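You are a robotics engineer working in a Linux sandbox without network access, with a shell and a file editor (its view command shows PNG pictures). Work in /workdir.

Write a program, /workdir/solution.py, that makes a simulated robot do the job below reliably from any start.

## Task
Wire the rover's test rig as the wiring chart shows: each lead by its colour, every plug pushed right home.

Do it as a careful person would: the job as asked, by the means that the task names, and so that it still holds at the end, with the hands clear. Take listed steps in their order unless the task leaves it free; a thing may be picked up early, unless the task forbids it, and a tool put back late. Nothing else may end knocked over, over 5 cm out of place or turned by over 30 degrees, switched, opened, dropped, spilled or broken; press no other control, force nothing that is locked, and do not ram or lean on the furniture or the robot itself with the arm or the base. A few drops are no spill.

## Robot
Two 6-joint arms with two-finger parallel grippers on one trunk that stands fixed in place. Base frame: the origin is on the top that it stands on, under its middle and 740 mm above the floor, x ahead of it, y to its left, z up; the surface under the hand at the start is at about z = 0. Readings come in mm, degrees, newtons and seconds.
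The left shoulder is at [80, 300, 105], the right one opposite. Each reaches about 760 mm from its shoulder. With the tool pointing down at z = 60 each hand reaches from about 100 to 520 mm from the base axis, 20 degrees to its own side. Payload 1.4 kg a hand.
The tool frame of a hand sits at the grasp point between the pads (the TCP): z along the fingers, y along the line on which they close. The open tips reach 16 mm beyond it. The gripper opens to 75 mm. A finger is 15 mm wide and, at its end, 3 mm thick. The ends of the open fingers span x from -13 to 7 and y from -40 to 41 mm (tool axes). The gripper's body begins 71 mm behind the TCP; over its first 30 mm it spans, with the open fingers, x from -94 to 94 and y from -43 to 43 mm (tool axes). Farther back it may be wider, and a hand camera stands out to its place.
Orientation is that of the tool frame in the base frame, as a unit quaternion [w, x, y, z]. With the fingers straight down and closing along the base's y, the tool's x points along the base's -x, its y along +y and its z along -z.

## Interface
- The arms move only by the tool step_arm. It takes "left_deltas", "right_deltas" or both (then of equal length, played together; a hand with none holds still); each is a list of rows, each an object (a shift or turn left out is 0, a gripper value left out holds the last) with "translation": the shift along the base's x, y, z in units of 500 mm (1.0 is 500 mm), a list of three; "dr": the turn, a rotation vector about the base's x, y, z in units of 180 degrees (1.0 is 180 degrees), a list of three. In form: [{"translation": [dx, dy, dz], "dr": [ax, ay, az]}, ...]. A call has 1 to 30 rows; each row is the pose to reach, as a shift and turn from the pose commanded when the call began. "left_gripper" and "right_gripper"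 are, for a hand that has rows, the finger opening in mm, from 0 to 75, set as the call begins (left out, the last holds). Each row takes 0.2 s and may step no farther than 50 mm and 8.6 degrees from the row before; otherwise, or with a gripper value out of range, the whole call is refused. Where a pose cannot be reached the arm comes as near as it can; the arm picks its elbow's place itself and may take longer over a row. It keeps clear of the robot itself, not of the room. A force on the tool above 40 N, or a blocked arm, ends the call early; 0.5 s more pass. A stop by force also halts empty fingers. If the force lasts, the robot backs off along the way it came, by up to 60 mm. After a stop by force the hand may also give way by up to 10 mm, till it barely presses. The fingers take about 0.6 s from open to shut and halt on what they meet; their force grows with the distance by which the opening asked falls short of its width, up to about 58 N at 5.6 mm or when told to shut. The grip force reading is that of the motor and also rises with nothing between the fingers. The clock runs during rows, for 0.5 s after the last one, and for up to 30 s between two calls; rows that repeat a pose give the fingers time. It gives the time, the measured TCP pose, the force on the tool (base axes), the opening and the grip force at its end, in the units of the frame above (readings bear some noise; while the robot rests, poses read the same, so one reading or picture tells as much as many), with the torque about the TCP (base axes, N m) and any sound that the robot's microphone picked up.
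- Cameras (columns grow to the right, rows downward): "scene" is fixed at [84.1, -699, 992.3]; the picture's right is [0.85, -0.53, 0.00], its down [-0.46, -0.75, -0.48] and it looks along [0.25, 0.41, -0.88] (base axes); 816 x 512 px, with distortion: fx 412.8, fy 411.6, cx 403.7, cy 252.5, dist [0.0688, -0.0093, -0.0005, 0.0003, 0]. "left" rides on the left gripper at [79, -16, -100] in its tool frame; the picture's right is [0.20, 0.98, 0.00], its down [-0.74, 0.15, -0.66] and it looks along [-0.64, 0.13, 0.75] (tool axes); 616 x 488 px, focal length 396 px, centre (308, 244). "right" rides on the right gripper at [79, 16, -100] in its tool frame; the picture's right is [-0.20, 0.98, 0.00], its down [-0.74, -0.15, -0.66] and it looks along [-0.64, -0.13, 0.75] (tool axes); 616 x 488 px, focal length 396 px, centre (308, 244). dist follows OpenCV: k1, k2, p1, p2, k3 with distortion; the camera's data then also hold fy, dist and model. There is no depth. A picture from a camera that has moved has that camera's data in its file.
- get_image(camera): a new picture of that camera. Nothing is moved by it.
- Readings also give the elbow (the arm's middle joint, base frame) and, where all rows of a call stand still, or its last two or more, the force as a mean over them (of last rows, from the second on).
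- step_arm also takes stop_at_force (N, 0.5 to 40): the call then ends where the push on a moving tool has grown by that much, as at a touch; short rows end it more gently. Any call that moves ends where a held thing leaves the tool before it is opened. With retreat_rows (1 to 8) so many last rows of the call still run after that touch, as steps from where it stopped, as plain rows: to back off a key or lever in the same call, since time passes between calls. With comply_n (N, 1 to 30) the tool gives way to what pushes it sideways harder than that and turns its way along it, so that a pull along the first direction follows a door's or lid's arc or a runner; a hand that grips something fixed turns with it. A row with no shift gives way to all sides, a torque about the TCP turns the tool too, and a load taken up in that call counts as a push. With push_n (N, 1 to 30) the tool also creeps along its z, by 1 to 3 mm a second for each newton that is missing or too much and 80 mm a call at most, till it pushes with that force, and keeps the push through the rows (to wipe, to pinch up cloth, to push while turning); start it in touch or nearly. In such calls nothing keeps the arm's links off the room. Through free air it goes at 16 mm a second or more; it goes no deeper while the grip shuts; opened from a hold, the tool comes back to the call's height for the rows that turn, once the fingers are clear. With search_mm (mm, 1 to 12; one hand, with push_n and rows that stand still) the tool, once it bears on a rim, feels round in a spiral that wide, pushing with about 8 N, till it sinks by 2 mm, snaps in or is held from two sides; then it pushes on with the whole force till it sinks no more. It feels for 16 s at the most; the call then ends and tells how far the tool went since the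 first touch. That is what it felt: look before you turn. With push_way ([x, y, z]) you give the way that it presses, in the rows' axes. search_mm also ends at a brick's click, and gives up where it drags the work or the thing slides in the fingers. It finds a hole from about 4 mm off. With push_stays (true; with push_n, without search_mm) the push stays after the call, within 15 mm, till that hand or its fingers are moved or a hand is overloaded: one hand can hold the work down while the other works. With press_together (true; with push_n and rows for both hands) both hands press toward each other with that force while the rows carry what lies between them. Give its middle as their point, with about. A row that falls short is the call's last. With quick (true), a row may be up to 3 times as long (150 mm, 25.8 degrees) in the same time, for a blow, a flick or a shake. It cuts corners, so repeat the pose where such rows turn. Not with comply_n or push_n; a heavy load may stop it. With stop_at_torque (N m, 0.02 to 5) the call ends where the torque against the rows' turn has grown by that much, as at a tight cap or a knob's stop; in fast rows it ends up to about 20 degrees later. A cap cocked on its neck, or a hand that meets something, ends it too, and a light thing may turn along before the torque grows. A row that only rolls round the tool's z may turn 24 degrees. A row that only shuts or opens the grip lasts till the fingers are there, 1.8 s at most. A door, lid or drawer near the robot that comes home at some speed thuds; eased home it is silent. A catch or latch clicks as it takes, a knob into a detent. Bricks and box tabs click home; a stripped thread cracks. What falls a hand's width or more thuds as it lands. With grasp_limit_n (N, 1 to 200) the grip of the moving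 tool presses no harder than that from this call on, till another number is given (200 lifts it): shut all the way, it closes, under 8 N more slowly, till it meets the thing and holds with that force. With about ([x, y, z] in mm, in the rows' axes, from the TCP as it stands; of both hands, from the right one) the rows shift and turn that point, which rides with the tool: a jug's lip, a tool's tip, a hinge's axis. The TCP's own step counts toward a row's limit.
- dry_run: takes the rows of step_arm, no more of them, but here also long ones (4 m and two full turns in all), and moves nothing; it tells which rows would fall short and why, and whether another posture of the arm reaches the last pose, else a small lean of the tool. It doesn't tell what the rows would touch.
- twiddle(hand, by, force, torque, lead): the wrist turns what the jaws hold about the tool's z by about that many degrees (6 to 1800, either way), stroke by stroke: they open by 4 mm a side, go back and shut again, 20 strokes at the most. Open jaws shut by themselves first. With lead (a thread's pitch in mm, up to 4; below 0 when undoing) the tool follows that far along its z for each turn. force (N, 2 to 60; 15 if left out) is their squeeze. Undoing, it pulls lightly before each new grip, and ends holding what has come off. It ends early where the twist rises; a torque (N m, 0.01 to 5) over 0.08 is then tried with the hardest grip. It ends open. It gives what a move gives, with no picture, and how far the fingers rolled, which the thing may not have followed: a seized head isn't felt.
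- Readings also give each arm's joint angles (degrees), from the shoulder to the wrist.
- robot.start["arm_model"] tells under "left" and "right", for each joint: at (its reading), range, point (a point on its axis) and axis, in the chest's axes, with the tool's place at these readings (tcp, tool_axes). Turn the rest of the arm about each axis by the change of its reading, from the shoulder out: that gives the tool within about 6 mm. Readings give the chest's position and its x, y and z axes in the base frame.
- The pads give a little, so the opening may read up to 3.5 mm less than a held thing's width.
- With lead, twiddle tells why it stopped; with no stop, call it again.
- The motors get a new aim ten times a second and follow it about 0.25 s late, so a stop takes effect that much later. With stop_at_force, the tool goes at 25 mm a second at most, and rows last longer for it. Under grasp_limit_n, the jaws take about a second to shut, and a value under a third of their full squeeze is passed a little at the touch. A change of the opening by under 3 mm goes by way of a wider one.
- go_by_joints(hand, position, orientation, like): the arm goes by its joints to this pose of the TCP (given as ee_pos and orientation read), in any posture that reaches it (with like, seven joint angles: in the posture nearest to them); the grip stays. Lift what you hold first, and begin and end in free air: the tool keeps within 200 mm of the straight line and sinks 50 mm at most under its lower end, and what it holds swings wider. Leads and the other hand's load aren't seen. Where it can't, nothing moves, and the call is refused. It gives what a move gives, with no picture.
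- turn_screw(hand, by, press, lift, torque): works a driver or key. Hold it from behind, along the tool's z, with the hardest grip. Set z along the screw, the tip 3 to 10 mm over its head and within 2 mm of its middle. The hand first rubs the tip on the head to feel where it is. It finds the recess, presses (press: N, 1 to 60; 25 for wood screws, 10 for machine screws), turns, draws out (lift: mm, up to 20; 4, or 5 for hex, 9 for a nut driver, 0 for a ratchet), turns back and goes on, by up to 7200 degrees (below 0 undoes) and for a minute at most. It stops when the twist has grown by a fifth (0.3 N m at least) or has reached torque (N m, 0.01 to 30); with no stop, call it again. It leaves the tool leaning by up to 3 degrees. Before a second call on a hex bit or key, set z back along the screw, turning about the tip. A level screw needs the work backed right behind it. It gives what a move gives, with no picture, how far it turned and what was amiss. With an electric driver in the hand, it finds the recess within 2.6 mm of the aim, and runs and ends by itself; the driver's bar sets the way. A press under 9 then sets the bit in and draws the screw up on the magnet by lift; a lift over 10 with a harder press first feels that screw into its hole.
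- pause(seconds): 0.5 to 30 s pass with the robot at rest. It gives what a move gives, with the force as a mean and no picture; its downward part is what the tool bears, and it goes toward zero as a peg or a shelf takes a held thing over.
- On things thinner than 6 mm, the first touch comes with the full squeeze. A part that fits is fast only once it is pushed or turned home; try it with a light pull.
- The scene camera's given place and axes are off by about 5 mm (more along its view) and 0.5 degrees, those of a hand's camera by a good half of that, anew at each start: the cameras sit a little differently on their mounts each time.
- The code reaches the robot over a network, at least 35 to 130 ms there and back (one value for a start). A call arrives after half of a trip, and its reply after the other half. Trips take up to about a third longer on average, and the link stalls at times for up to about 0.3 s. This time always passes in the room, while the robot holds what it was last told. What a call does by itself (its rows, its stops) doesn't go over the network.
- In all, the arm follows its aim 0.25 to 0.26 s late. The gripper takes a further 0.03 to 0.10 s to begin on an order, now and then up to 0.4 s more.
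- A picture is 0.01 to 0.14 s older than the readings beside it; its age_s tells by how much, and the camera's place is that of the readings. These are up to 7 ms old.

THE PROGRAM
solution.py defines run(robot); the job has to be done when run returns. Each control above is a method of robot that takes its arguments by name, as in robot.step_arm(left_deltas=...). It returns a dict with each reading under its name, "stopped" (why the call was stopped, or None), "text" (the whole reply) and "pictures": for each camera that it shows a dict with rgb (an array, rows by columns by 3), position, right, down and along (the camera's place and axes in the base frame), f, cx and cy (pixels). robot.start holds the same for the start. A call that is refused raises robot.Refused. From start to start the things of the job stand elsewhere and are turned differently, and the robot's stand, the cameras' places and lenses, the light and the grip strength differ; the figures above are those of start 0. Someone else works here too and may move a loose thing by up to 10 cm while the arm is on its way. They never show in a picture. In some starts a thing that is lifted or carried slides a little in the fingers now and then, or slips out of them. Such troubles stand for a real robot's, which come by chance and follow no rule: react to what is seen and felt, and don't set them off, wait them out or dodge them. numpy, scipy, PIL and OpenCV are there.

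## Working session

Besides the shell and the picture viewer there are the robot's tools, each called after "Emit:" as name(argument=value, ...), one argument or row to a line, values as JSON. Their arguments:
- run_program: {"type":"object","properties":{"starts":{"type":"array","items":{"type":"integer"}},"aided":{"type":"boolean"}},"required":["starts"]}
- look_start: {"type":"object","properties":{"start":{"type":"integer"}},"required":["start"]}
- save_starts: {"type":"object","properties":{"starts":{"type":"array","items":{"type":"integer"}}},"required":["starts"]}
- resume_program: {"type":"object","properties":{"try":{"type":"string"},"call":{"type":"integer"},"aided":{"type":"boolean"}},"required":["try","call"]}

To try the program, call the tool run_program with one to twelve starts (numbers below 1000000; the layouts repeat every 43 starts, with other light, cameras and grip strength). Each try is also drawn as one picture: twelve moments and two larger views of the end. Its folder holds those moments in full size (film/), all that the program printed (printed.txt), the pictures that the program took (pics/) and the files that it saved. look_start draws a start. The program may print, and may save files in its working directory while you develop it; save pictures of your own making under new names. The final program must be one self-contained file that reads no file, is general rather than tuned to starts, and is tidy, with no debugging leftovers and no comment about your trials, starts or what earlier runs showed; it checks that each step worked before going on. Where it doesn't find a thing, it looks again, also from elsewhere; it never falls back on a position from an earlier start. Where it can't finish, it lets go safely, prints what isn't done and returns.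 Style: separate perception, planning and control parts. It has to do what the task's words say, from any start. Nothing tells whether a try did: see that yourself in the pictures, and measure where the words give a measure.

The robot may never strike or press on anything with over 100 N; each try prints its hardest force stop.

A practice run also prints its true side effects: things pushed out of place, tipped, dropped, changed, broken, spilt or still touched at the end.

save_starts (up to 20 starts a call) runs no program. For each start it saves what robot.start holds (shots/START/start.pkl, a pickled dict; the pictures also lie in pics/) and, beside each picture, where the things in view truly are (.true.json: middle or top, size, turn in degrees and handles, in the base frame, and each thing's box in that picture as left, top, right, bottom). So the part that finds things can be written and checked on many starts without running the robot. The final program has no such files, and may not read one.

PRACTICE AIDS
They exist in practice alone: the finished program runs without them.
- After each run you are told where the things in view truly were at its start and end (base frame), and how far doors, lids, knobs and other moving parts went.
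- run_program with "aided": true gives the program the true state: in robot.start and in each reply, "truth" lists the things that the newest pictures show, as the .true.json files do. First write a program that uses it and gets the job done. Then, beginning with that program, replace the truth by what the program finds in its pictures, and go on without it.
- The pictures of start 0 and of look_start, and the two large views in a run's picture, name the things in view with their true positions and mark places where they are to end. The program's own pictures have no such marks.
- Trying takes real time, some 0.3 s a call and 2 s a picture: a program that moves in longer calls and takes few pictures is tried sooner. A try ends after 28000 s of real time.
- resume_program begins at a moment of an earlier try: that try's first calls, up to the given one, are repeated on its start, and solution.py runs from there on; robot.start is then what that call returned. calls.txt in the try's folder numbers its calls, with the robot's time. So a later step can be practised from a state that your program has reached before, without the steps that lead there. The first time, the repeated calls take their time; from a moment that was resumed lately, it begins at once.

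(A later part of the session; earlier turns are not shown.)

```bash
cd /workdir && cat src/80*
```

```text
# ======================================================================================
# The job
# ======================================================================================

class Job:
    """Wires one lead after another. After a setback it frees the hands, looks again and goes on."""

    STEPS_PER_LEAD, CHECKS = 16, 7
    SWEEPS = (90, -90, 30, -150, 150, -30)       # the ways in which a socket is swept, on the rig

    def __init__(self, robot):
        self.link = Link(robot)
        calibration = Calibration()
        calibration.guess_rig(Pose(vec(270, 0, 0), rot_z(-90)))
        self.arms = {side: Arm(self.link, side, calibration) for side in SIDES}
        self.room = Room(calibration)
        self.planner = Planner(self.room)
        self.scout = Scout(self.arms, self.room, self.planner)
        self.handler = Handler(self.scout)
        self.wiring, self.layouts, self.in_hand = None, {}, None
        self.hints = {colour: [] for colour in COLOURS}
        self.steps = dict.fromkeys(COLOURS, 0)
        self.misses = dict.fromkeys(COLOURS, 0)
        self.sweeps = [0] * len(SOCKETS)
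        self.pushed_again, self.pops_explained = set(), 0

    @property
    def worker(self):
        return self.scout.worker

    def unfinished(self):
        """The leads that are not wired yet, in the order of work: one that is begun, then from the middle out."""
        def rank(colour):
            return (self.steps[colour] // 8, self.room.anchor(colour) is None,
                    abs(SOCKETS[max(self.wiring[colour]), 0]))
        return sorted((colour for colour, sockets in self.wiring.items()
                       if any(self.room.seated.get(socket) != colour for socket in sockets)), key=rank)

    def run(self):
        self.survey()
        for _ in range(self.CHECKS):
            self.wire()
            if self.check():
                break
        else:
            raise GiveUp("not every plug was seen to be right home")
        if self.unfinished():
            raise GiveUp("there were too many setbacks")

    def survey(self):
        self.scout.measure_cameras()
        self.scout.find_rig()
        self.scout.calibrate()
        self.wiring = self.scout.read_chart()
        self.scout.calibrate_helper()
        self.scout.search(COLOURS, self.scout.table_spots())

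    def wire(self):
        while self.unfinished() and self.steps[self.unfinished()[0]] < self.STEPS_PER_LEAD:
            colour = self.unfinished()[0]
            self.steps[colour] += 1
            try:
                if self.room.anchor(colour) is None:
                    self.first_end(colour)
                else:
                    self.second_end(colour)
            except Setback as setback:
                self.recover(colour, setback)

    def check(self):
        """Look at the seated plugs and see to the doubtful ones; tell whether there were none.

        Each lead's first plug is pushed again, since the lead has tugged at it, and after a stray pop all are.
        """
        stray_pop, self.pops_explained = self.link.count("pop") > self.pops_explained, self.link.count("pop")
        sound = True
        for socket, gap in self.scout.seated_gaps().items():
            colour = self.room.seated[socket]
            doubtful = gap is None or gap > LOOSE_GAP or socket == self.room.anchor(colour)
            try:
                if stray_pop or (doubtful and socket not in self.pushed_again):
                    sound = False
                    self.handler.push_again(self.worker, colour, socket)
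                    self.pushed_again.add(socket)
                elif gap is not None and gap > BLOCKED_GAP:
                    self.reseat(colour, socket)
                    return False
            except Setback as setback:
                self.recover(colour, setback)
                return False
        return sound

    def first_end(self, colour):
        """Seat one end of a loose lead, or bring the lead within the worker's reach."""
        self.scout.search([colour], self.hints[colour] + self.scout.table_spots())
        ends = self.room.plugs[colour]
        if not ends:
            self.room.troubles[colour] = []
            raise Setback(f"the {colour} lead was not found")
        choices = [(grasp, end) for end in ends for grasp in [self.work_grasp(end)] if grasp]
        if not choices:
            return self.relay(colour, ends)
        grasp, end = min(choices, key=lambda choice: choice[0].cost + 2 * self.room.trouble(choice[1])
                         + max(0, 30 - self.room.crowding(colour, choice[1].middle)) / 10)
        layout = self.plan_layout(colour, self.wiring[colour])
        slant = self.take(end, grasp)
        self.handler.lay_out(self.worker, layout, HANG_HEIGHT)
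        self.seat(self.swivel(colour, layout.socket, slant))

    def second_end(self, colour):
        """Seat the free end of a lead; if it cannot be taken as it lies, lay it or the whole lead down anew."""
        anchor, layout = self.room.anchor(colour), self.layout_of(colour)
        self.scout.search([colour], self.scout.tether_spots(anchor, layout.free_end.middle), 240)
        ends = self.room.plugs[colour]
        if not ends or self.misses[colour] >= 4 or not self.planner.swivel(self.worker.side, PICK_SLANTS[1], layout, True):
            return self.lay_out_anew(colour, anchor)
        grasp = self.work_grasp(ends[0])
        if grasp is None:
            return self.rearrange(ends[0], anchor)
        slant = self.take(ends[0], grasp)
        self.seat(self.swivel(colour, next(socket for socket in self.wiring[colour] if socket != anchor), slant))

    def work_grasp(self, plug):
        return self.planner.grasp(self.worker.side, plug, True) if self.room.trouble(plug) < 2 else None

    def relay(self, colour, ends):
        plan = self.planner.relay(self.worker.side, ends)
        if plan is None:
            for end in ends:
                self.room.note_trouble(end)
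            raise Setback(f"neither arm reaches the {colour} lead")
        end, grasp, laid, dragged = plan
        self.handler.lay_down(self.arms[grasp.side], *self.pick(end, grasp), laid)
        self.room.plugs[colour] = [laid] + ([dragged] if dragged else [other for other in ends if other is not end])

    def rearrange(self, end, anchor):
        plan = self.planner.rearrangement(self.worker.side, end, anchor)
        if plan is None:
            return self.lay_out_anew(end.colour, anchor)
        grasp, layout = plan
        self.misses[end.colour] += 2
        self.handler.lay_down(self.arms[grasp.side], *self.pick(end, grasp), layout.free_end)
        self.layouts[end.colour], self.room.plugs[end.colour] = layout, []

    def lay_out_anew(self, colour, anchor):
        self.misses[colour], self.room.troubles[colour] = 0, self.room.troubles[colour][-2:]
        self.room.note_trouble(self.layouts[colour].free_end)
        layout = self.plan_layout(colour, self.wiring[colour])
        held = self.unplug(colour, anchor)
        self.handler.lay_out(self.worker, layout, UPRIGHT_HANG_HEIGHT)
        self.seat(Insertion(self.handler, self.worker, colour, layout.socket, held))

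    def plan_layout(self, colour, sockets):
        layout = self.planner.layout(self.worker.side, colour, sockets)
        if layout is None:
            raise Setback(f"there is no room to lay the {colour} lead out")
        self.layouts[colour] = layout
        return layout

    def layout_of(self, colour):
        """A lead's layout; a new one if the lead has come to hang from its other socket."""
        anchor = self.room.anchor(colour)
        if anchor is None or anchor == self.layouts[colour].socket:
            return self.layouts[colour]
        return self.plan_layout(colour, [anchor])

    def pick(self, plug, grasp):
        try:
            return self.handler.pick(self.arms[grasp.side], plug, grasp)
        except Setback:
            self.room.note_trouble(plug)
            raise

    def take(self, plug, grasp):
        """Pick a plug up for work; give its slant in the hand."""
        plug, grasp = self.pick(plug, grasp)
        self.in_hand, self.room.plugs[plug.colour] = plug.colour, []
        return grasp.slant(plug)

    def unplug(self, colour, socket):
        self.pops_explained += 1
        held = self.handler.unplug(self.worker, colour, socket)
        self.in_hand, self.room.plugs[colour] = colour, []
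        return held

    def swivel(self, colour, socket, slant):
        """Swivel the held plug till it sits well in the fingers; give the insertion that is to follow."""
        for _ in range(3):
            self.handler.swivel(self.worker, slant, self.layouts[colour])
            insertion = Insertion(self.handler, self.worker, colour, socket)
            insertion.look()
            slant = slant_of(insertion.held) if insertion.held.score > 0.55 else -45
            if insertion.plug_sits_well() or slant > WORK_SLANTS[0] or (slant > -45 and grip_spot(insertion.held) < 8):
                break
        return insertion

    def seat(self, insertion):
        """Push the held plug home and let go of it."""
        colour, socket = insertion.colour, insertion.socket
        insertion.run()
        self.room.seated[socket], self.in_hand, self.misses[colour] = colour, None, 0
        self.pushed_again -= set(self.wiring[colour])
        if not self.handler.leave_home(self.worker, colour, socket) and self.sweeps[socket] < 2:
            self.reseat(colour, socket)

    def reseat(self, colour, socket):
        """Put a plug that rests on a lead in anew, after sweeping that aside, each time another way."""
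        insertion = Insertion(self.handler, self.worker, colour, socket, self.unplug(colour, socket))
        self.sweeps[socket] += 1
        insertion.sweep(self.SWEEPS[(self.sweeps[socket] - 1) % len(self.SWEEPS)])
        self.seat(insertion)

    def recover(self, colour, setback):
        print(f"Trying again: {setback}.")
        self.misses[colour] += 1
        if isinstance(setback, Snag):
            self.in_hand = None
        self.free_hands()
        lowest = min((arm.pose.p for arm in self.arms.values()), key=lambda place: place[2])
        self.hints[colour] = [vec(lowest[0], lowest[1], BODY_RADIUS)]
        if colour in self.layouts:
            self.hints[colour].append(self.layouts[colour].free_end.middle)
        self.room.plugs[colour] = []
        self.scout.find_rig_again()

    def free_hands(self):
        """Put down what a hand still holds, and raise the open hands."""
        colour, self.in_hand = self.in_hand, None
        for arm in self.arms.values():
            with suppress(Setback):
                if colour is not None and arm is self.worker and arm.holds_plug:
                    arm.grip_firmly()
                    self.handler.lift(arm, 100)
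                    self.handler.put_down(arm, self.layout_of(colour))
            with suppress(Setback):
                if arm.opening < SOCKET_OPENING + 3 or arm.pose.p[2] < 60:
                    self.handler.let_go(arm)

    def finish(self):
        self.free_hands()
        for arm in self.arms.values():
            with suppress(Setback):
                self.scout.park(arm)


def run(robot):
    job = Job(robot)
    try:
        job.run()
        print("Every lead is wired as the chart shows.")
    except (GiveUp, Setback) as reason:
        left = COLOURS if job.wiring is None else job.unfinished()
        print(f"Not done, since {reason}. Still to be wired: {', '.join(left) or 'none'}.")
    job.finish()
```

```bash
cd /workdir && cat src/74* src/72*
```

```text
class Insertion:
    """Puts the held plug into a socket.

    The joints stop a little at random, but the readings tell where. So the tip is set over the hole by
    repeated run-ups of two joints and let down by the shoulder alone. It first lands beside the hole, which
    tells how far the plug is from the camera. Each miss is measured in a picture.
    """

    TURRET, SHOULDER, WRIST = 0, 1, 3
    HOVERS, LANDINGS = 4, 6

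    def __init__(self, handler, arm, colour, socket, held=None):
        self.handler, self.scout, self.planner = handler, handler.scout, handler.planner
        self.arm, self.colour, self.socket = arm, colour, socket
        self.pivot, self.doubt = held.middle if held else vec(6, 0, 10.5), 3
        self.views, self.held = [], held
        self.lags, self.rest = [arm.LAG], None

    @property
    def hole(self):
        return self.scout.room.rig.at(SOCKETS[self.socket])

    @property
    def ball(self):
        """The middle of the pin's round tip, in the tool frame."""
        return self.held.point(TIP_BALL)

    @property
    def lean(self):
        return norm(turn_of(uprighted(self.arm.pose.R, self.held) @ self.arm.pose.R.T))

    def look(self):
        """Fit the held plug to a new picture, and to the last ones unless it has slid; tell if the rig was seen."""
        view = self.arm.look()
        registered = self.scout.register(view)
        self.held = fit_held([view], self.colour, self.pivot, self.doubt)
        if self.views:
            pooled = fit_held(self.views + [view], self.colour, self.pivot, self.doubt)
            if edge_match(view, pooled) > 0.9 * edge_match(view, self.held) or self.held.score < 0.5:
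                self.held = pooled
            else:
                self.views = []
        self.views = self.views[-2:] + [view]
        return registered

    def plug_sits_well(self):
        """Whether the plug was made out, at a slant and a depth in the fingers that will do."""
        return (self.held.score > 0.4 and WORK_SLANTS[0] < slant_of(self.held) < WORK_SLANTS[1]
                and 5 < grip_spot(self.held) < 26)

    def run(self):
        for _ in range(self.HOVERS):
            self._hover(self._approach())
            if self._find_hole() and self._push():
                return
            if not self.handler.pull_out(self.arm, self.held):
                return
            self.doubt = 2
        raise Setback(f"the {self.colour} plug would not go into socket {SOCKET_NAMES[self.socket]}")

    def sweep(self, yaw):
        """Draw the pin's tip over the rig past the socket, to shove aside a lead that lies there."""
        axes, arm, tip = self._approach(), self.arm, self.held.tip
        way, aside = (self.scout.room.rig.R @ level(yaw + turn) for turn in (0, 90))
        over = Pose.placing(tip, self.hole - way * 9 + aside * 5 + UP * 9, axes)
        arm.line(over, tip, 8)
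        arm.settle(over, tip, 1.5)
        self.rest = (arm.command + arm.joints) / 2
        if not self._lower(tip, self._read(tip)[2] - 14):
            arm.line(arm.pose.shifted(way * 32), tip, 3, load=arm.loading(tip, -UP * 2.5))
        arm.line(arm.pose.shifted(UP * 20), tip, 6)

    def _upright(self):
        if not self.plug_sits_well():
            raise Setback(f"the {self.colour} plug sits badly in the fingers")
        axes = self.planner.upright(self.arm.side, self.arm.mount, self.held, self.socket)
        if axes is None:
            raise Setback(f"socket {SOCKET_NAMES[self.socket]} is out of reach")
        return axes

    def _approach(self):
        """Bring the plug over the rig, on the camera's side of the socket; give the axes that hold it upright."""
        height, chased = 22, False
        for _ in range(4):
            hole, axes = self.hole, self._upright()
            back = unit(axes[:, 0] * vec(1, 1, 0)) * (14 + height / 2)
            self.handler.tow(self.arm, self.colour, Pose.placing(self.held.tip, hole + UP * height + back, axes))
            registered = self.look()
            if registered and norm(self.hole - hole) < 10:
                return uprighted(axes, self.held)
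            if registered and chased:
                raise Snag(f"the {self.colour} lead pulls the rig along")
            height, chased = 22 if registered else 75, registered
        raise Setback(f"socket {SOCKET_NAMES[self.socket]} could not be made out")

    def _hover(self, axes):
        """Hold the plug so that the shoulder alone will set it down upright beside the hole.

        It comes in low and level, so that it shoves other leads aside and does not get them under it.
        """
        arm, tip = self.arm, self.held.tip
        q = arm.joints_for(Pose.placing(tip, self.hole + axes[:, 1] * 6, axes))
        q[self.SHOULDER] += 8 / jacobian(arm.side, q, tip)[2, self.SHOULDER]
        hover = arm.calibration.tool(arm.side, q)
        arm.line(hover.shifted(unit(axes[:, 0] * vec(1, 1, 0)) * 21), tip, 8)
        arm.line(hover, tip, 8)
        arm.settle(hover, tip, 2)
        self.rest = (arm.command + arm.joints) / 2

    def _find_hole(self):
        """Set the tip down till it sinks into the hole; give up if the plug comes to lean, or rests on a lead."""
        tip, pose = self.ball, self.arm.pose
        goal = self._read(tip) + self.hole + pose.R[:, 1] * 6 + UP * PIN_RADIUS - pose.at(tip)
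        for landing in range(self.LANDINGS):
            aimed = self._aim(tip, goal, 0.3 if landing else 1.5)
            if self._lower(tip, goal[2] - (2.5 if landing else 9)):
                return landing > 0
            miss = self._measure_miss()
            if miss is None:
                return False
            if miss[2] > 1.3 and norm(miss[:2]) < 3:
                return True
            if self.lean > 5.5:
                return False
            goal = self._landing(aimed, tip, self._read(tip)[2]) + miss
            self._rise(tip, goal[2] + 3.5)
        return False

    def _push(self):
        """Push the plug in; tell whether it is deep enough to stand by itself."""
        snaps = self.arm.link.count("snap")
        self.handler.push_home(self.arm, self.held)
        if self.arm.link.count("snap") > snaps:
            return True
        self.look()
        front = self.views[-1].tool.at(self.held.point(0)) - self.hole
        return self.held.score > 0.4 and front[2] < 6.5 and norm(front[:2]) < 2.5

    def _read(self, point):
        """Where the readings put a point of the tool."""
        return forward(self.arm.side, self.arm.joints).at(point)

    def _landing(self, q, tip, height):
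        """Where, by the readings, the shoulder alone brings the tip down to a height."""
        spot, way = forward(self.arm.side, q).at(tip), jacobian(self.arm.side, q, tip)[:, self.SHOULDER]
        return spot + way * (height - spot[2]) / way[2]

    def _still(self):
        """A command that leaves the joints where they are, and does not follow those that a lead pulls on."""
        steering = np.isin(range(6), (self.TURRET, self.SHOULDER, self.WRIST))
        return np.where(steering, (self.arm.command + self.arm.joints) / 2, self.rest)

    def _aim(self, tip, goal, within):
        """Run up with the turret and the wrist till the tip would land on the goal; give the joints' readings."""
        arm, steering = self.arm, [self.TURRET, self.SHOULDER, self.WRIST]
        for run_up in range(12):
            q = arm.joints
            slope = jacobian(arm.side, q, tip)[:, steering]
            turns = np.zeros(6)
            turns[steering] = np.linalg.solve(slope, goal - self._landing(q, tip, goal[2]))
            off = np.zeros(6)
            off[steering] = np.abs(turns[steering]) * np.linalg.norm(slope[:2], axis=0)
            moving = (off > within * (1 + run_up / 10)) | (run_up == 0)
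            moving &= np.isin(range(6), (self.TURRET, self.WRIST))
            if not moving.any():
                break
            lag, still = np.nanmean(self.lags[-12:] + [arm.LAG], axis=0), self._still()
            back = np.minimum(turns, 0) - 0.5
            arm.play([np.where(moving, q + step, still)
                      for step in (back - lag, back - lag, back + lag, *[turns + lag] * 3)])
            self.lags.append(np.where(moving, arm.command - arm.joints, np.nan))
        return arm.joints

    def _lower(self, tip, floor):
        """Let the tip down till it bears on something; tell whether it got below the floor instead."""
        arm, shoulder, command = self.arm, np.eye(6)[self.SHOULDER], self._still()
        command[self.SHOULDER] = arm.joints[self.SHOULDER] + arm.LAG[self.SHOULDER]
        free_lag = arm.LAG[self.SHOULDER] + 0.3
        while True:
            height = self._read(tip)[2]
            command = command + 0.45 * shoulder
            arm.play([command - 0.22 * shoulder, command])
            lag = (command - arm.joints)[self.SHOULDER]
            if self._read(tip)[2] < floor:
                return True
            if height - self._read(tip)[2] > 1.6:
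                free_lag = lag
            elif lag > min(free_lag + 0.8, 2.6):
                return False

    def _measure_miss(self):
        """The way from the resting tip to the hole's mouth; None if it is not made out or not down on the rig."""
        if not self.look() or self.held.score < 0.4:
            return None
        view, mouth = self.views[-1], self.hole + UP * PIN_RADIUS
        if view.tool.at(self.ball)[2] > mouth[2] + 8:
            return None
        on_top = view.on_level(view.project(self.ball, view.mount), mouth[2])
        if norm(mouth - on_top) < 3.5:
            return mouth - view.tool.at(self.ball)
        self.pivot, self.doubt = self.held.middle + view.tool.local(on_top) - self.ball, 0.4
        self.held = fit_held(self.views, self.colour, self.pivot, self.doubt, [slant_of(self.held)])
        return mouth - on_top

    def _rise(self, tip, height):
        """Take the load off the tip and lift it by the shoulder."""
        arm, command = self.arm, self._still()
        rate = jacobian(arm.side, arm.joints, tip)[2, self.SHOULDER]
        command[self.SHOULDER] = arm.joints[self.SHOULDER] - arm.LAG[self.SHOULDER]
        for _ in range(5):
            short = height - self._read(tip)[2]
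            if short < 1:
                return
            command[self.SHOULDER] += short / rate
            arm.play([command.copy()] * 2)


# ======================================================================================
# Control: handling plugs
# ======================================================================================

LOOSE_GAP, BLOCKED_GAP = 0.9, 1.9     # under a plug that needs another push, and under one that rests on a lead


class Handler:
    """Picks plugs up, lays them down, swivels them in the grip, and pushes or pulls those in a socket."""

    def __init__(self, scout):
        self.scout, self.room, self.planner = scout, scout.room, scout.planner

    def inspect(self, arm, plug, pin_away):
        """Look closely at a plug; give it as it really lies, and the picture."""
        facing = plug.yaw + (0 if pin_away else 180)
        facing += 65 if wrap(heading(plug.middle - FOOT[arm.side]) - facing) > 0 else -65
        pose = self.planner.viewpoint(arm.side, arm.mount, plug.middle, 185, facing)
        if pose is None:
            raise Setback(f"there is no view of the {plug.colour} plug")
        self.scout.travel(arm, pose, GRIP_OPENING)
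        view = self.scout.look(arm)
        near = [new for new in self.scout.sight_plugs(view, plug.colour) if norm(new.middle - plug.middle) < 60]
        if not near:
            self.room.plugs[plug.colour] = [known for known in self.room.plugs[plug.colour] if known is not plug]
            raise Setback(f"the {plug.colour} plug is not where it was seen")
        return near[0], view

    def pick(self, arm, plug, grasp):
        """Take a plug in a firm grip; give it as it lay, and the grasp as it was made."""
        plug, first = self.inspect(arm, plug, grasp.pin_away)
        grasp = self.planner.regrasp(grasp, plug)
        if grasp is None:
            raise Setback(f"the {plug.colour} plug lies out of reach")
        self.scout.travel(arm, grasp.pose(plug).shifted(UP * 32))
        closer = fit_plug([first, self.scout.look(arm)], plug, self.room.anchor(plug.colour) is not None)
        if closer.score > 0.25 and norm(closer.middle - plug.middle) < 20:
            plug = closer
        if grasp.for_work and grasp.slant(plug) < PICK_SLANTS[0] + 3:
            grasp = self.planner.regrasp(grasp, plug) or grasp
        pose = grasp.pose(plug)
        arm.line(pose.shifted(UP * 16), GRIP_POINT, 12)
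        arm.settle(pose.shifted(UP * 16), GRIP_POINT)
        rise = resting_height(plug.dip) - BODY_RADIUS
        self.touch_down(arm, pose.shifted(-UP * rise))
        if rise > 4:
            arm.line(arm.pose.shifted(UP * (rise - 1.5)), GRIP_POINT, 6)
        arm.grip_firmly()
        if not arm.holds_plug:
            raise Setback(f"the fingers did not close on the {plug.colour} plug alone")
        return plug, grasp

    @staticmethod
    def touch_down(arm, pose):
        """Lower the hand toward a pose, and past it, till the table stops it."""
        arm.line(pose.shifted(UP * 7), GRIP_POINT, 5)
        height = arm.pose.at(GRIP_POINT)[2]
        for depth in np.arange(-4, 14, 3):
            arm.follow([arm.joints_for(pose.shifted(-UP * depth))])
            before, height = height, arm.pose.at(GRIP_POINT)[2]
            if before - height < 1.2 and height - (pose.at(GRIP_POINT)[2] - depth) > 2:
                return

    def tow(self, arm, colour, pose):
        arm.follow(self.planner.route(arm.side, arm.joints, arm.joints_for(pose), colour))
        self.check_grip(arm, colour)

    @staticmethod
    def check_grip(arm, colour):
        if not arm.holds_plug:
            raise Setback(f"the {colour} plug slipped out of the fingers")

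    def lift(self, arm, height):
        arm.follow([self.planner.raised(arm.side, arm.joints, height)])

    def release(self, arm):
        """Open the fingers and draw them back."""
        pose = arm.pose
        arm.open(GRIP_OPENING if self.room.is_open(pose.p) else SOCKET_OPENING)
        arm.line(pose.shifted(UP * 12 - pose.R[:, 2] * 15), step=12)

    def let_go(self, arm):
        self.release(arm)
        self.lift(arm, arm.pose.p[2] + 45)

    def lay_down(self, arm, plug, grasp, laid):
        """Lay a plug that was just picked up somewhere else, towing its lead."""
        place = laid.middle * vec(1, 1, 0) + UP * resting_height(plug.dip)
        goal = grasp.pose(Plug(laid.colour, place, plug_axis(laid.yaw, plug.dip)))
        self.tow(arm, laid.colour, goal.shifted(UP * 20))
        arm.line(goal.shifted(UP * 2), GRIP_POINT, 6)
        self.let_go(arm)

    def lay_out(self, arm, layout, height):
        """Hoist the held lead and let its other end down where it is to lie; the next tow lays it down."""
        end = layout.free_end
        over = self.planner.hanging(arm.side, layout.landing, height)
        if over is None:
            raise Setback(f"there is no room to lay the {end.colour} lead out")
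        start = self.planner.raised(arm.side, arm.joints, 170)
        arm.follow([start, self.planner.hoisted(start)])
        arm.follow([self.planner.hoisted(over), over])
        arm.rest(6)
        self.check_grip(arm, end.colour)

    def put_down(self, arm, layout):
        """Leave the held plug on the table, where the layout has the free end."""
        end = layout.free_end
        grasp = self.planner.grasp(arm.side, end, True)
        if grasp is not None:
            self.tow(arm, end.colour, grasp.pose(end).shifted(UP * 26))
        self.let_go(arm)

    def grip_standing(self, arm, colour, socket):
        """Close the fingers on the plug in a socket; give it as they hold it."""
        held = Plug(colour, GRIP_POINT, rot_y(12) @ UP, 1)
        del self.room.seated[socket]
        axes = self.planner.upright(arm.side, arm.mount, held, socket)
        self.room.seated[socket] = colour
        if axes is None:
            raise Setback(f"socket {SOCKET_NAMES[socket]} is out of reach")

        def grip_pose(rise):
            return Pose.placing(held.point(0), self.room.rig.at(SOCKETS[socket]) + UP * rise, axes)

        self.scout.travel(arm, grip_pose(32), GRIP_OPENING)
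        view = arm.look()
        if not self.scout.register(view):
            raise Setback(f"socket {SOCKET_NAMES[socket]} could not be made out")
        gap = np.clip(standing_gap([gap_evidence(view, colour, self.room.rig.at(SOCKETS[socket]))]) or 0, 0, 3)
        for rise in (30, 14, gap):
            arm.line(grip_pose(rise), GRIP_POINT, 6)
            arm.settle(grip_pose(rise), GRIP_POINT, 1.5)
        arm.grip_gently()
        if arm.opening < 9:
            del self.room.seated[socket]
            raise Setback(f"the {colour} plug has left socket {SOCKET_NAMES[socket]}")
        return held

    @staticmethod
    def push_home(arm, held):
        """Push a plug down its socket till it goes no further, or plainly is not in it."""
        with suppress(Setback):
            for force, step in arm.press(held.tip, -UP, uprighted(arm.pose.R, held)):
                depth = TOP - arm.pose.at(held.tip)[2]
                if (force > 10 and depth < 4.5) or (force > 14 and depth > PIN_LENGTH - 2 and step < 0.8):
                    break
        arm.relax()

    @staticmethod
    def pull_out(arm, held):
        """Draw a plug up out of its socket; tell whether it came."""
        start = arm.pose
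        for _ in arm.press(GRIP_POINT, UP, start.R):
            if arm.pose.at(held.tip)[2] > TOP - 2:
                arm.line(start.shifted(UP * max(TOP + 12 - start.at(held.tip)[2], 5)), GRIP_POINT, 6)
                return True
        arm.relax()
        return False

    def leave_home(self, arm, colour, socket):
        """Let go of a plug in its socket, and push it again if it stands proud; tell whether it then seems home."""
        self.release(arm)
        gap = self.scout.gap_seen(arm, socket) or 0
        if gap > LOOSE_GAP:
            self.push_again(arm, colour, socket)
            gap = self.scout.gap_seen(arm, socket) or 0
        return gap < BLOCKED_GAP

    def push_again(self, arm, colour, socket):
        self.push_home(arm, self.grip_standing(arm, colour, socket))
        self.release(arm)

    def unplug(self, arm, colour, socket):
        """Pull a seated plug out; give it as the fingers hold it."""
        held = self.grip_standing(arm, colour, socket)
        if not self.pull_out(arm, held):
            raise Setback(f"the {colour} plug would not come out")
        del self.room.seated[socket]
        return held

    def swivel(self, arm, slant, layout):
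        """Turn the held plug toward the camera: its pin bears on the rig while the hand circles round it."""
        colour = layout.free_end.colour
        plan = self.planner.swivel(arm.side, slant, layout, layout.socket in self.room.seated)
        if plan is None:
            raise Setback(f"there is no room to swivel the {colour} plug")
        self.tow(arm, colour, plan.poses()[0].shifted(UP * 28 - level(plan.yaw) * 12))
        before = self.room.rig
        self.scout.look(arm)
        moved = self.room.rig @ before.inverse()
        poses, ahead = [moved @ pose for pose in plan.poses()], moved.R @ level(plan.yaw)
        arm.line(poses[0].shifted(-ahead * 9), PIVOT, 8)
        arm.settle(poses[0].shifted(-ahead * 9), PIVOT, 1.5)
        arm.grip_lightly()
        with suppress(Setback):
            self._circle(arm, poses, ahead)
        arm.grip_firmly()
        self.check_grip(arm, colour)
        arm.line(arm.pose.shifted(-ahead * 6))
        self.lift(arm, 85)
        self.check_grip(arm, colour)

    @staticmethod
    def _circle(arm, poses, ahead):
        """Go through the poses of a swivel, pushing ahead just hard enough to keep up with them."""
        push = 0.8
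        for pose in poses:
            for _ in range(5):
                arm.follow([arm.joints_for(pose)], load=arm.loading(PIVOT, ahead * push))
                behind = (pose.at(PIVOT) - arm.pose.at(PIVOT)) @ ahead
                push = np.clip(push + np.clip(0.15 * behind, -0.5, 0.5), 0.3, 3.5)
                if behind < 3:
                    break
```

```bash
cd /workdir && cat src/50* src/52*
```

```text
# ======================================================================================
# Planning: the room
# ======================================================================================

LEAD_LENGTH = 292                 # from one plug's grip spot to the other's
ARCH_TOP, TOWING_TOP = 170, 105   # over seated leads, an empty hand and one that tows stay this high
ROOM_LEFT, ROOM_BACK = 600, 725   # the side wall from the rig's middle, the back wall from the robot
TABLE_FRONT = -30
POSTS = [(ORIGIN, 62, 80), (ORIGIN, 30, 900)] + [(FOOT[side], 66, 125) for side in SIDES]
GRIP_OPENING, SOCKET_OPENING = 28, 21     # round a plug on the table, and round one on the rig
BOX_FRONT = 54
RIG_BOXES = ([((-PLATE_HALF, PLATE_FRONT, 0), (PLATE_HALF, PLATE_BACK, PLATE_TOP)),
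              ((-HUB_HALF, HUB_FRONT, 0), (HUB_HALF, HUB_BACK, TOP))]
             + [((u - 23, BOX_FRONT, 0), (u + 23, 150, 43)) for u in SOCKETS[5:, 0]])
FINGER_BALLS = np.array([[2, 1, 13, 3], [-5, 1, 13, 3], [-4, 2, 0, 7], [-18, 2, -3, 8], [-4, 4, -18, 10],
                         [-32, 3, -15, 9], [-46, 4, -27, 11], [-8, 9, -42, 15], [-60, 5, -40, 13]], float)
PARKED_ARM = np.array([[(-100, -100, 0), (100, 100, 450)], [(0, -85, 230), (350, 85, 450)]], float)
HAND_BALLS = np.array([[x, y, -76, 24] for x in (-74, -42, -10) for y in (-22, 22)] + [[-44, 0, -120, 48]], float)


def box_distances(points, boxes):
    """Each point's distance from the nearest of some boxes, below zero inside."""
    low, high = np.array(boxes, float).transpose(1, 0, 2)
    beyond = np.maximum(low - points[:, None], points[:, None] - high)
    return (np.linalg.norm(np.maximum(beyond, 0), axis=2) + np.minimum(beyond.max(axis=2), 0)).min(axis=1)


def line_distances(points, start, end):
    shares = np.clip((points - start) @ (end - start) / norm(end - start) ** 2, 0, 1)
    return np.linalg.norm(points - start - np.outer(shares, end - start), axis=1)


def post_distances(points, foot, radius, height):
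    out, over = np.linalg.norm(points[:, :2] - foot[:2], axis=1) - radius, points[:, 2] - height
    return np.hypot(np.maximum(out, 0), np.maximum(over, 0)) + np.minimum(np.maximum(out, over), 0)


class Room:
    """What stands on the table, as far as it is known."""

    def __init__(self, calibration):
        self.calibration = calibration
        self.chart = None
        self.seated = {}
        self.plugs = {colour: [] for colour in COLOURS}
        self.troubles = {colour: [] for colour in COLOURS}

    @property
    def rig(self):
        return self.calibration.rig

    @property
    def likely_chart(self):
        """The chart stands behind the rig and faces the robot."""
        x, y, _ = self.rig.at(vec(0, (PLATE_FRONT + PLATE_BACK) / 2, 0))
        return chart_pose(x + 185, y, -90)

    def anchor(self, colour):
        """The socket that holds this lead, or None."""
        return next((socket for socket, held in self.seated.items() if held == colour), None)

    @property
    def side_wall(self):
        """How far left there is surely room: the wall stands clear of the rig, and of every lead."""
        return max([self.rig.p[1] + ROOM_LEFT] + [end.middle[1] + 65 for ends in self.plugs.values() for end in ends])

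    def is_open(self, spots):
        """Whether each spot is on the open table, where a loose plug can lie."""
        spots = np.reshape(spots, (-1, 3)) * vec(1, 1, 0)
        gaps = [box_distances(self.rig.local(spots), RIG_BOXES), self._chart_distances(spots) - 10,
                self._post_distances(spots), spots[:, 0] - TABLE_FRONT, ROOM_BACK - spots[:, 0],
                self.rig.p[1] + ROOM_LEFT + 60 - spots[:, 1]]
        return np.min(gaps, axis=0) > 10

    def in_sight(self, eye, spot):
        points = np.linspace(eye, spot + 5 * UP, 50)
        return np.min([self._chart_distances(points), self._rig_distances(points, 1), self._post_distances(points)]) > 0

    def distances(self, points):
        """How far points are from the rig with its seated plugs, the chart, the walls and the robot's posts."""
        return np.min([self._rig_distances(points), self._chart_distances(points) - 12, self._post_distances(points),
                       self.side_wall - points[:, 1], ROOM_BACK - points[:, 0]], axis=0)

    def gaps(self, side, q, towing=False, opening=GRIP_OPENING):
        """The gap round an arm, and how far it is over the leads on the table and on the rig."""
        fingers = FINGER_BALLS + vec(0, BODY_RADIUS if towing else opening / 2, 0, 0)
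        hand = np.vstack([fingers, fingers * vec(1, -1, 1, 1), HAND_BALLS, vec(86, 17 * MIRROR[side], -108, 26)])
        (shoulder, elbow, knuckle, wrist), tool = skeleton(side, q)
        true_tool = self.calibration.tool(side, q)
        middles = np.vstack([true_tool.at(hand[:, :3]), elbow, (elbow + knuckle) / 2, knuckle, wrist])
        radii = np.r_[hand[:, 3], 55, 35, 50, 45]
        other_arm = PARKED_ARM + FOOT[side] * vec(1, -1, 1)
        over_table = middles[:, 2] - radii
        as_read = tool.at(hand[:, :3])
        own_body = np.minimum(line_distances(as_read, shoulder, elbow) - 35, self._post_distances(as_read) - 5)
        gap = min((np.minimum(self.distances(middles), box_distances(middles, other_arm)) - radii).min(),
                  (own_body - hand[:, 3]).min(),
                  (over_table + np.where(radii < 20, 20, 0)).min())
        headroom = over_table.min() - 15
        if towing:
            plug = true_tool.at(GRIP_POINT[None])
            headroom = min(headroom, min(self.distances(plug)[0], plug[0, 2] - 5) - 34)
        if self.seated:
            ends = SOCKETS[list(self.seated)]
            arches = [(ends.min(axis=0) - 15, np.r_[ends.max(axis=0)[:2] + 15, TOWING_TOP if towing else ARCH_TOP])]
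            headroom = min(headroom, (box_distances(self.rig.local(middles), arches) - radii).min())
        return float(gap), float(headroom)

    def crowding(self, colour, spot):
        """How far a spot is from the other loose leads."""
        points = [np.linspace(ends[0].tip, ends[-1].tip if len(ends) > 1 else ends[0].point(200), 60)
                  for other, ends in self.plugs.items() if other != colour and ends]
        return np.linalg.norm(np.vstack(points)[:, :2] - spot[:2], axis=1).min() if points else np.inf

    def note_trouble(self, plug):
        self.troubles[plug.colour].append(plug.middle)

    def trouble(self, plug, within=30):
        """How often a plug of this colour could not be taken at about this spot."""
        return sum(norm(spot - plug.middle) < within for spot in self.troubles[plug.colour])

    def _rig_distances(self, points, first_box=0):
        plugs = [(SOCKETS[i] - 7, SOCKETS[i] + vec(7, 7, 38)) for i in self.seated]
        return box_distances(self.rig.local(points), RIG_BOXES[first_box:] + plugs)

    @staticmethod
    def _post_distances(points):
        return np.min([post_distances(points, *post) for post in POSTS], axis=0)

    def _chart_distances(self, points):
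        if self.chart is None:
            return box_distances(self.likely_chart.local(points), [((-300, -25, -99), (300, 200, CHART_HEIGHT))])
        return box_distances(self.chart.local(points), [((-CHART_HALF, 0, -99), (CHART_HALF, 170, CHART_HEIGHT))])


# ======================================================================================
# Planning: poses and ways
# ======================================================================================
# A plug is picked up at a slant well below zero, and swivelled in the grip till the camera
# sees its pin and a hand that is tilted a little holds it upright.

WORK_SLANTS, PICK_SLANTS = (-6, 42), (-70, -61)      # the latter: the least, and the best
STRAIGHTEST = 45                  # at a straighter elbow, the joints' friction reads as a great force
TETHER, TAUT = 210, 235           # how far from its socket a lead's free end lies, and how far it can be taken
SWIVEL_TETHER = 200               # how far from there it can be stood upright
HANG_HEIGHT, UPRIGHT_HANG_HEIGHT = 335, 255     # of a hand from which a lead just hangs clear of the table
PIVOT = vec(3, 0, 10.5)           # where a swivelled plug's axis passes between the pads
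SWIVEL_RADIUS, LAST_LEAN = 26, 12


@dataclass
class Grasp:
    side: str
    tilt: float
    pin_away: bool
    for_work: bool = True
    cost: float = 0.

    def pose(self, plug):
        return Pose.placing(GRIP_POINT, plug.middle, hand_axes(plug.yaw + (0 if self.pin_away else 180), self.tilt))

    def slant(self, plug):
        return self.tilt + (plug.dip - 90 if self.pin_away else 90 - plug.dip)


@dataclass
class Swivel:
    """The hand's way round a pin that bears on the foot of an upright face of the rig.

    The hand first goes ahead till the plug is nearly upright, and then tilts about the plug.
    """
    corner: np.ndarray
    yaw: float
    slant: float
    last_tilt: float

    def poses(self):
        first_lean = max(np.clip(-10 - self.slant, LAST_LEAN + 10, 50), -17 - self.slant)
        first_tilt = self.slant + first_lean
        stages = ([(lean, first_tilt) for lean in np.arange(first_lean, LAST_LEAN + 3, -8)]
                  + [(LAST_LEAN, tilt) for tilt in np.linspace(first_tilt, self.last_tilt, 7)])
        tip = self.corner - level(self.yaw) * PIN_RADIUS + UP * 5.5
        return [Pose.placing(PIVOT, tip - SWIVEL_RADIUS * plug_axis(self.yaw, 90 - lean), hand_axes(self.yaw, tilt))
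                for lean, tilt in stages]


@dataclass
class Layout:
    """How a lead is laid out: the socket that is filled first, how the other end is to lie, and where to let it down."""
    socket: int
    free_end: Plug
    landing: np.ndarray


class Planner:
    """Chooses poses and ways that the arms can take. A little chance makes a second try differ from the first."""

    def __init__(self, room):
        self.room, self.calibration = room, room.calibration
        self.chance = np.random.default_rng(0)

    def joints(self, side, pose, gap=2., in_passing=False, opening=GRIP_OPENING):
        """The joint readings for a pose that the arm can take with this gap round it, else None."""
        q = self.calibration.joints(side, pose)
        if q is None or min((q - JOINT_MIN).min(), (JOINT_MAX - q).min()) < 3.5 or q[2] < STRAIGHTEST:
            return None
        if norm(skeleton(side, q)[0][3, :2] - FOOT[side][:2]) < 45:
            return None
        room, headroom = self.room.gaps(side, q, opening=opening)
        return q if room >= gap and (headroom >= 0 or not in_passing) else None

    def can(self, side, *poses, **room):
        return all(self.joints(side, pose, **room) is not None for pose in poses)

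    def cheapest(self, options, allowed, dither=0.3):
        """The cheapest of some (cost, option) pairs that is allowed, or None."""
        ranked = sorted(options, key=lambda option: option[0] + dither * self.chance.random())
        return next((option for _, option in ranked if allowed(option)), None)

    @staticmethod
    def aloft(q):
        """The joints of the arm drawn up and in, facing the way it does."""
        return vec(q[0], -2, 72, 80, 90, q[5])

    @staticmethod
    def hoisted(q):
        """The joints of the arm held so high that a lead hangs clear of everything."""
        return vec(q[0], -4, 52, 50, 90, 0)

    def route(self, side, start, goal, towed=None):
        """Joint waypoints up from the start, across, and down to the goal; low for a hand that tows a lead."""
        detours = [] if towed else [[]]
        for height in (60, 90, 120, 150) if towed else (70, 120, 170, 210):
            up, down = (self.raised(side, q, height) for q in (start, goal))
            detours += [[up, down], [up, (up + down) / 2 + vec(0, 12, -16, 4, 0, 0), down]]
        if not towed:
            detours += [[up, *map(self.aloft, ends), down] for ends in ([goal], [start], [start, goal])]
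        best, least = None, np.inf
        for detour in detours:
            risk = self._risk(side, [start, *detour, goal], towed)
            if risk < 0.9 * least - 30:
                best, least = detour, risk
            if least < 30:
                break
        return [*best, goal]

    def _risk(self, side, way, towed):
        """How much room a way lacks, summed over its length."""
        points = np.vstack([np.linspace(a, b, 3 + int(np.abs(b - a).max() / 3)) for a, b in zip(way, way[1:])])
        spots = np.array([forward(side, q).p for q in points])
        gap, headroom = np.array([self.room.gaps(side, q, towed is not None) for q in points]).T
        lack = 30 * np.maximum(-gap, 0) + 2 * np.maximum(8 - gap, 0) + np.maximum(-headroom, 0)
        anchor = self.room.anchor(towed)
        if anchor is not None:
            lack += np.maximum(np.linalg.norm(spots - self.room.rig.at(SOCKETS[anchor] + 10 * UP), axis=1) - TAUT, 0)
        steps = np.linalg.norm(np.diff(spots, axis=0), axis=1) + np.abs(np.diff(points, axis=0)).max(axis=1)
        return (lack[1:] + lack[:-1]) @ steps / 2

    def raised(self, side, q, height):
        """The joints of the tool raised to a height, or as near it as the arm allows, tilting it if need be."""
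        pose = self.calibration.tool(side, q)
        tries = (self.joints(side, Pose(pose.p + UP * rise, pose.R @ rot_y(tilt)), gap)
                 for gap in (0, -20) for rise in np.arange(height - pose.p[2], 0, -25) for tilt in (0, -8, 8, -16, 16))
        return next((higher for higher in tries if higher is not None), q)

    def hanging(self, side, landing, height=HANG_HEIGHT):
        """The joints at which a held lead hangs over a spot, or as near it as the arm reaches; else None."""
        spots = [landing + unit(FOOT[side] - landing) * nearer for nearer in (0, 35, 70, 105)]
        tries = (self.joints(side, Pose(spot + height * UP, hand_axes(heading(spot - FOOT[side]), tilt)), 10)
                 for spot in spots if self.room.is_open(spot) for tilt in (50, 62, 38, 75, 25))
        return next((q for q in tries if q is not None), None)

    def viewpoint(self, side, mount, spot, distance, facing=None, best_tilt=0):
        """A pose whose camera sees a spot beyond the fingertips, from about this far."""
        sight = mount.R @ unit(vec(0, -0.3, 1))
        ahead = heading(spot - FOOT[side]) if facing is None else facing
        options = [(abs(np.log(far)) * 5 + abs(tilt - best_tilt) / 14 + abs(turn) / (70 if facing is None else 25),
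                    Pose.placing(mount.p + sight * distance * far, spot, hand_axes(ahead + turn, tilt)))
                   for far in (0.8, 1, 1.2, 1.5) for tilt in (-10, 0, 10, 20, 30, 42, 54)
                   for turn in (0, -25, 25, -50, 50, -80, 80, -120, 120, 180)]
        return self.cheapest(options, lambda pose: (
            pose.p[2] > 50 and self.joints(side, pose, 12, True) is not None
            and self.room.in_sight(pose.at(mount.p), spot)))

    def grasp(self, side, plug, for_work, ways=(True, False)):
        """The best way for an arm to pick a plug up, or None. For work, its pin must point away from the camera."""
        best_tilt = PICK_SLANTS[1] + 90 - 0.6 * plug.dip
        options = []
        for pin_away, tilt in product((True,) if for_work else ways, (-18, -9, 0, 7, 14, 22, 28, 34)):
            grasp = Grasp(side, tilt, pin_away, for_work)
            grasp.cost = abs(tilt - (best_tilt if for_work else 5)) / (10 if for_work else 30)
            if not for_work or grasp.slant(plug) > PICK_SLANTS[0]:
                options.append((grasp.cost, grasp))

        def allowed(grasp):
            pose = grasp.pose(plug)
            return self.can(side, *[pose.shifted(UP * rise) for rise in (0, 50)])
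        return self.cheapest(options, allowed)

    def regrasp(self, grasp, plug):
        """The same kind of grasp, for a plug that is now known better."""
        return self.grasp(grasp.side, plug, grasp.for_work, (grasp.pin_away,))

    def swivel(self, side, slant, layout, tethered):
        """Where a plug that is held at this slant is best swivelled: near where its lead lies, and near its socket."""
        rig = self.room.rig
        faces = [(vec(u, HUB_FRONT, PLATE_TOP + 3), 90) for u in range(-72, 73, 18)]
        for way in (-1, 1):
            faces += [(vec(way * u, PLATE_FRONT, 0), 90) for u in (120, 135, 150)]
            faces += [(vec(way * u, BOX_FRONT, PLATE_TOP + 3), 90) for u in (128, 140)]
            faces += [(vec(way * PLATE_HALF, v, 0), 90 + 90 * way) for v in (-20, 10, 35)]
        options = []
        for (corner, facing), turn, tilt in product(faces, (0, -15, 15, -28, 28), (30, 34, 26, 21)):
            swivel = Swivel(rig.at(corner), heading(rig.R[:, 0]) + facing + turn, slant, tilt)
            span = norm((corner - SOCKETS[layout.socket])[:2])
            cost = (norm(swivel.corner - layout.free_end.middle) / 120 + max(0, span - 110) / 25
                    + (turn / 16) ** 2 + abs(31 - tilt) / 8)
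            options += [(cost, swivel)] if span < SWIVEL_TETHER or not tethered else []

        def allowed(swivel):
            poses = swivel.poses()
            return self.can(side, poses[-1], poses[0], poses[-7], poses[0].shifted(UP * 40),
                            poses[-1].shifted(UP * 25), opening=SOCKET_OPENING)
        return self.cheapest(options, allowed)

    def layout(self, side, colour, sockets):
        """The layout that leaves a lead's second plug easy to pick up, else any that can be made, else None."""
        def possible(layout):
            return self.hanging(side, layout.landing) is not None

        def handy(layout):
            return (possible(layout) and self._graspable(side, layout.free_end)
                    and self.swivel(side, PICK_SLANTS[0], layout, True) is not None)
        options = self._layouts(colour, sockets)
        return self.cheapest(options, handy, 0.6) or self.cheapest(options, possible, 2)

    def _layouts(self, colour, sockets):
        """The layouts with their costs. Beside the rig there is more room than before it.

        As the held plug is taken to the rig's front, the other one is drawn that way and turns.
        """
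        rig, room = self.room.rig, self.room
        seated = rig.at(SOCKETS[[socket for socket in room.seated if socket not in sockets]] * vec(1, 1, 0))
        options = []
        for socket, yaw in product(sockets, range(0, 360, 10)):
            anchor, drift = rig.at(SOCKETS[socket] * vec(1, 1, 0)), 12 * level(yaw) @ rig.R[:, 0]
            end = Plug(colour, anchor + level(yaw - drift) * TETHER + UP * BODY_RADIUS, level(yaw + 1.5 * drift))
            gap = room.distances(end.point([-40, 0, 50])).min()
            crossed = (line_distances(seated, anchor, end.middle) < 30).sum()
            from_feet = min(norm(end.middle - foot) for foot in FOOT.values())
            u, v, _ = rig.local(end.middle)
            cost = (max(0, 60 - gap) / 15 + max(0, 40 - room.crowding(colour, end.middle)) / 25 + crossed
                    + np.clip((PLATE_HALF + 70 - abs(u)) / 20, 0, 3.5) + abs(v - 10) / 100
                    + max(0, 240 - from_feet) / 25 + 2 * room.trouble(end, 70))
            options += [(cost, Layout(socket, end, anchor + level(yaw) * (TAUT + 40)))] if gap > 10 else []
        return options

    def rearrangement(self, worker, end, socket):
        """For a seated lead whose free end the worker cannot take: how to pick that up, and the new layout."""
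        grasps = [self.grasp(side, end, False, (pin_away,)) for side, pin_away in product(SIDES, (True, False))]
        options = []
        for (cost, layout), grasp, turn in product(self._layouts(end.colour, [socket]), filter(None, grasps),
                                                   (0, -25, 25, -50, 50)):
            laid = Plug(end.colour, layout.free_end.middle, level(layout.free_end.yaw + turn))
            cost += grasp.cost + norm(laid.middle - end.middle) / 60 + abs(turn) / 30 + (grasp.side != worker)
            if 30 < norm(laid.middle - end.middle) < 1.5 * TETHER:
                options.append((cost, (grasp, Layout(socket, laid, layout.landing))))
        return self.cheapest(options, lambda option: (
            self._can_lay(option[0], option[1].free_end) and self._graspable(worker, option[1].free_end)))

    def _can_lay(self, grasp, laid):
        pose = grasp.pose(laid)
        return self.can(grasp.side, pose, pose.shifted(UP * 50)) and self.room.distances(laid.tip[None])[0] > 25

    def _graspable(self, side, plug):
        """Whether a plug can be taken for work, also if it comes to lie a little otherwise."""
        return all(self.grasp(side, Plug(plug.colour, plug.middle + plug.axis * shift, level(plug.yaw + turn)), True)
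                   for shift, turn in ((-20, -18), (-20, 18), (25, -18), (25, 18)))

    def upright(self, side, mount, held, socket):
        """Tool axes that hold a plug upright over a socket, with room to spare and the rig's marks in sight."""
        rig = self.room.rig
        hole = rig.at(SOCKETS[socket])
        options = []
        for turn, lean in product(range(-75, 76, 15), (0, -3, 3)):
            axes = hand_axes(heading(rig.R[:, 1]) + turn, slant_of(held) + lean)
            camera = Pose.placing(held.tip, hole, axes) @ mount
            seen = camera.local(rig.at(MARKS))
            in_sight = (np.abs(seen[:, :2] / seen[:, 2:] + vec(0, 0.2)) < vec(0.68, 0.36)).all(axis=1).sum()
            twist = abs(wrap(heading(rig.R[:, 1]) + turn - heading(hole - FOOT[side])))
            cramp = max(0, 125 - norm((camera.p - FOOT[side])[:2]))
            options.append((abs(turn) / 40 + twist / 60 + abs(lean) + max(0, 8 - in_sight) / 4 + cramp / 8, axes))
        for gap in (2, -3, -8):
            axes = self.cheapest(options, lambda axes: self.can(
                side, *[Pose.placing(held.tip, hole + UP * rise, axes) for rise in (-PIN_LENGTH, 5, 30)],
                gap=gap, opening=SOCKET_OPENING))
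            if axes is not None:
                return axes
        return None

    def relay(self, worker, ends):
        """For a lead that the worker cannot take: which end to move, how, and where to lay it."""
        rig = self.room.rig
        options = []
        for side, end in product(SIDES, ends):
            grasp = self.grasp(side, end, False)
            if grasp is None:
                continue
            other = next((e for e in ends if e is not end), None)
            tail = other.middle if other else end.point(GRIP_SPOT + LEAD_LENGTH)
            wing = np.sign(rig.local(end.middle)[0])
            for u, v, yaw in product(range(230, 500, 45), range(-190, 260, 45), range(0, 360, 20)):
                laid = Plug(end.colour, rig.at(vec(wing * u, v, BODY_RADIUS)), level(yaw))
                back = tail - laid.middle
                dragged = Plug(end.colour, laid.middle + unit(back) * min(norm(back), LEAD_LENGTH), unit(back))
                cost = (grasp.cost + norm(laid.middle - end.middle) / 150 + abs(wrap(yaw - heading(-back))) / 30
                        + max(0, LEAD_LENGTH - 20 - norm(back)) / 40 + (u - 230) / 300
                        + max(0, 20 - self.room.crowding(end.colour, end.middle)) / 8 + 2 * self.room.trouble(end))
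                options.append((cost, (end, grasp, laid, dragged if norm(back) > LEAD_LENGTH + 40 else None)))

        def handy(plug):
            further = Plug(plug.colour, plug.middle + 25 * unit(plug.middle - FOOT[worker]) * vec(1, 1, 0), plug.axis)
            turned = [Plug(plug.colour, plug.middle, level(plug.yaw + turn)) for turn in (-20, 20)]
            return (self.room.crowding(plug.colour, plug.middle) > 35 and not self.room.trouble(plug) and all(
                self.can(worker, Grasp(worker, 28, True).pose(p).shifted(UP * 30)) for p in [further] + turned))

        def possible(option):
            return self._can_lay(*option[1:3])

        def helpful(option):
            return possible(option) and any(plug is not None and handy(plug) for plug in option[2:])

        halfway = [(norm(option[2].middle - FOOT[worker]) / 100 + cost / 3, option) for cost, option in options]
        return self.cheapest(options, helpful) or self.cheapest(halfway, possible, 2)
```

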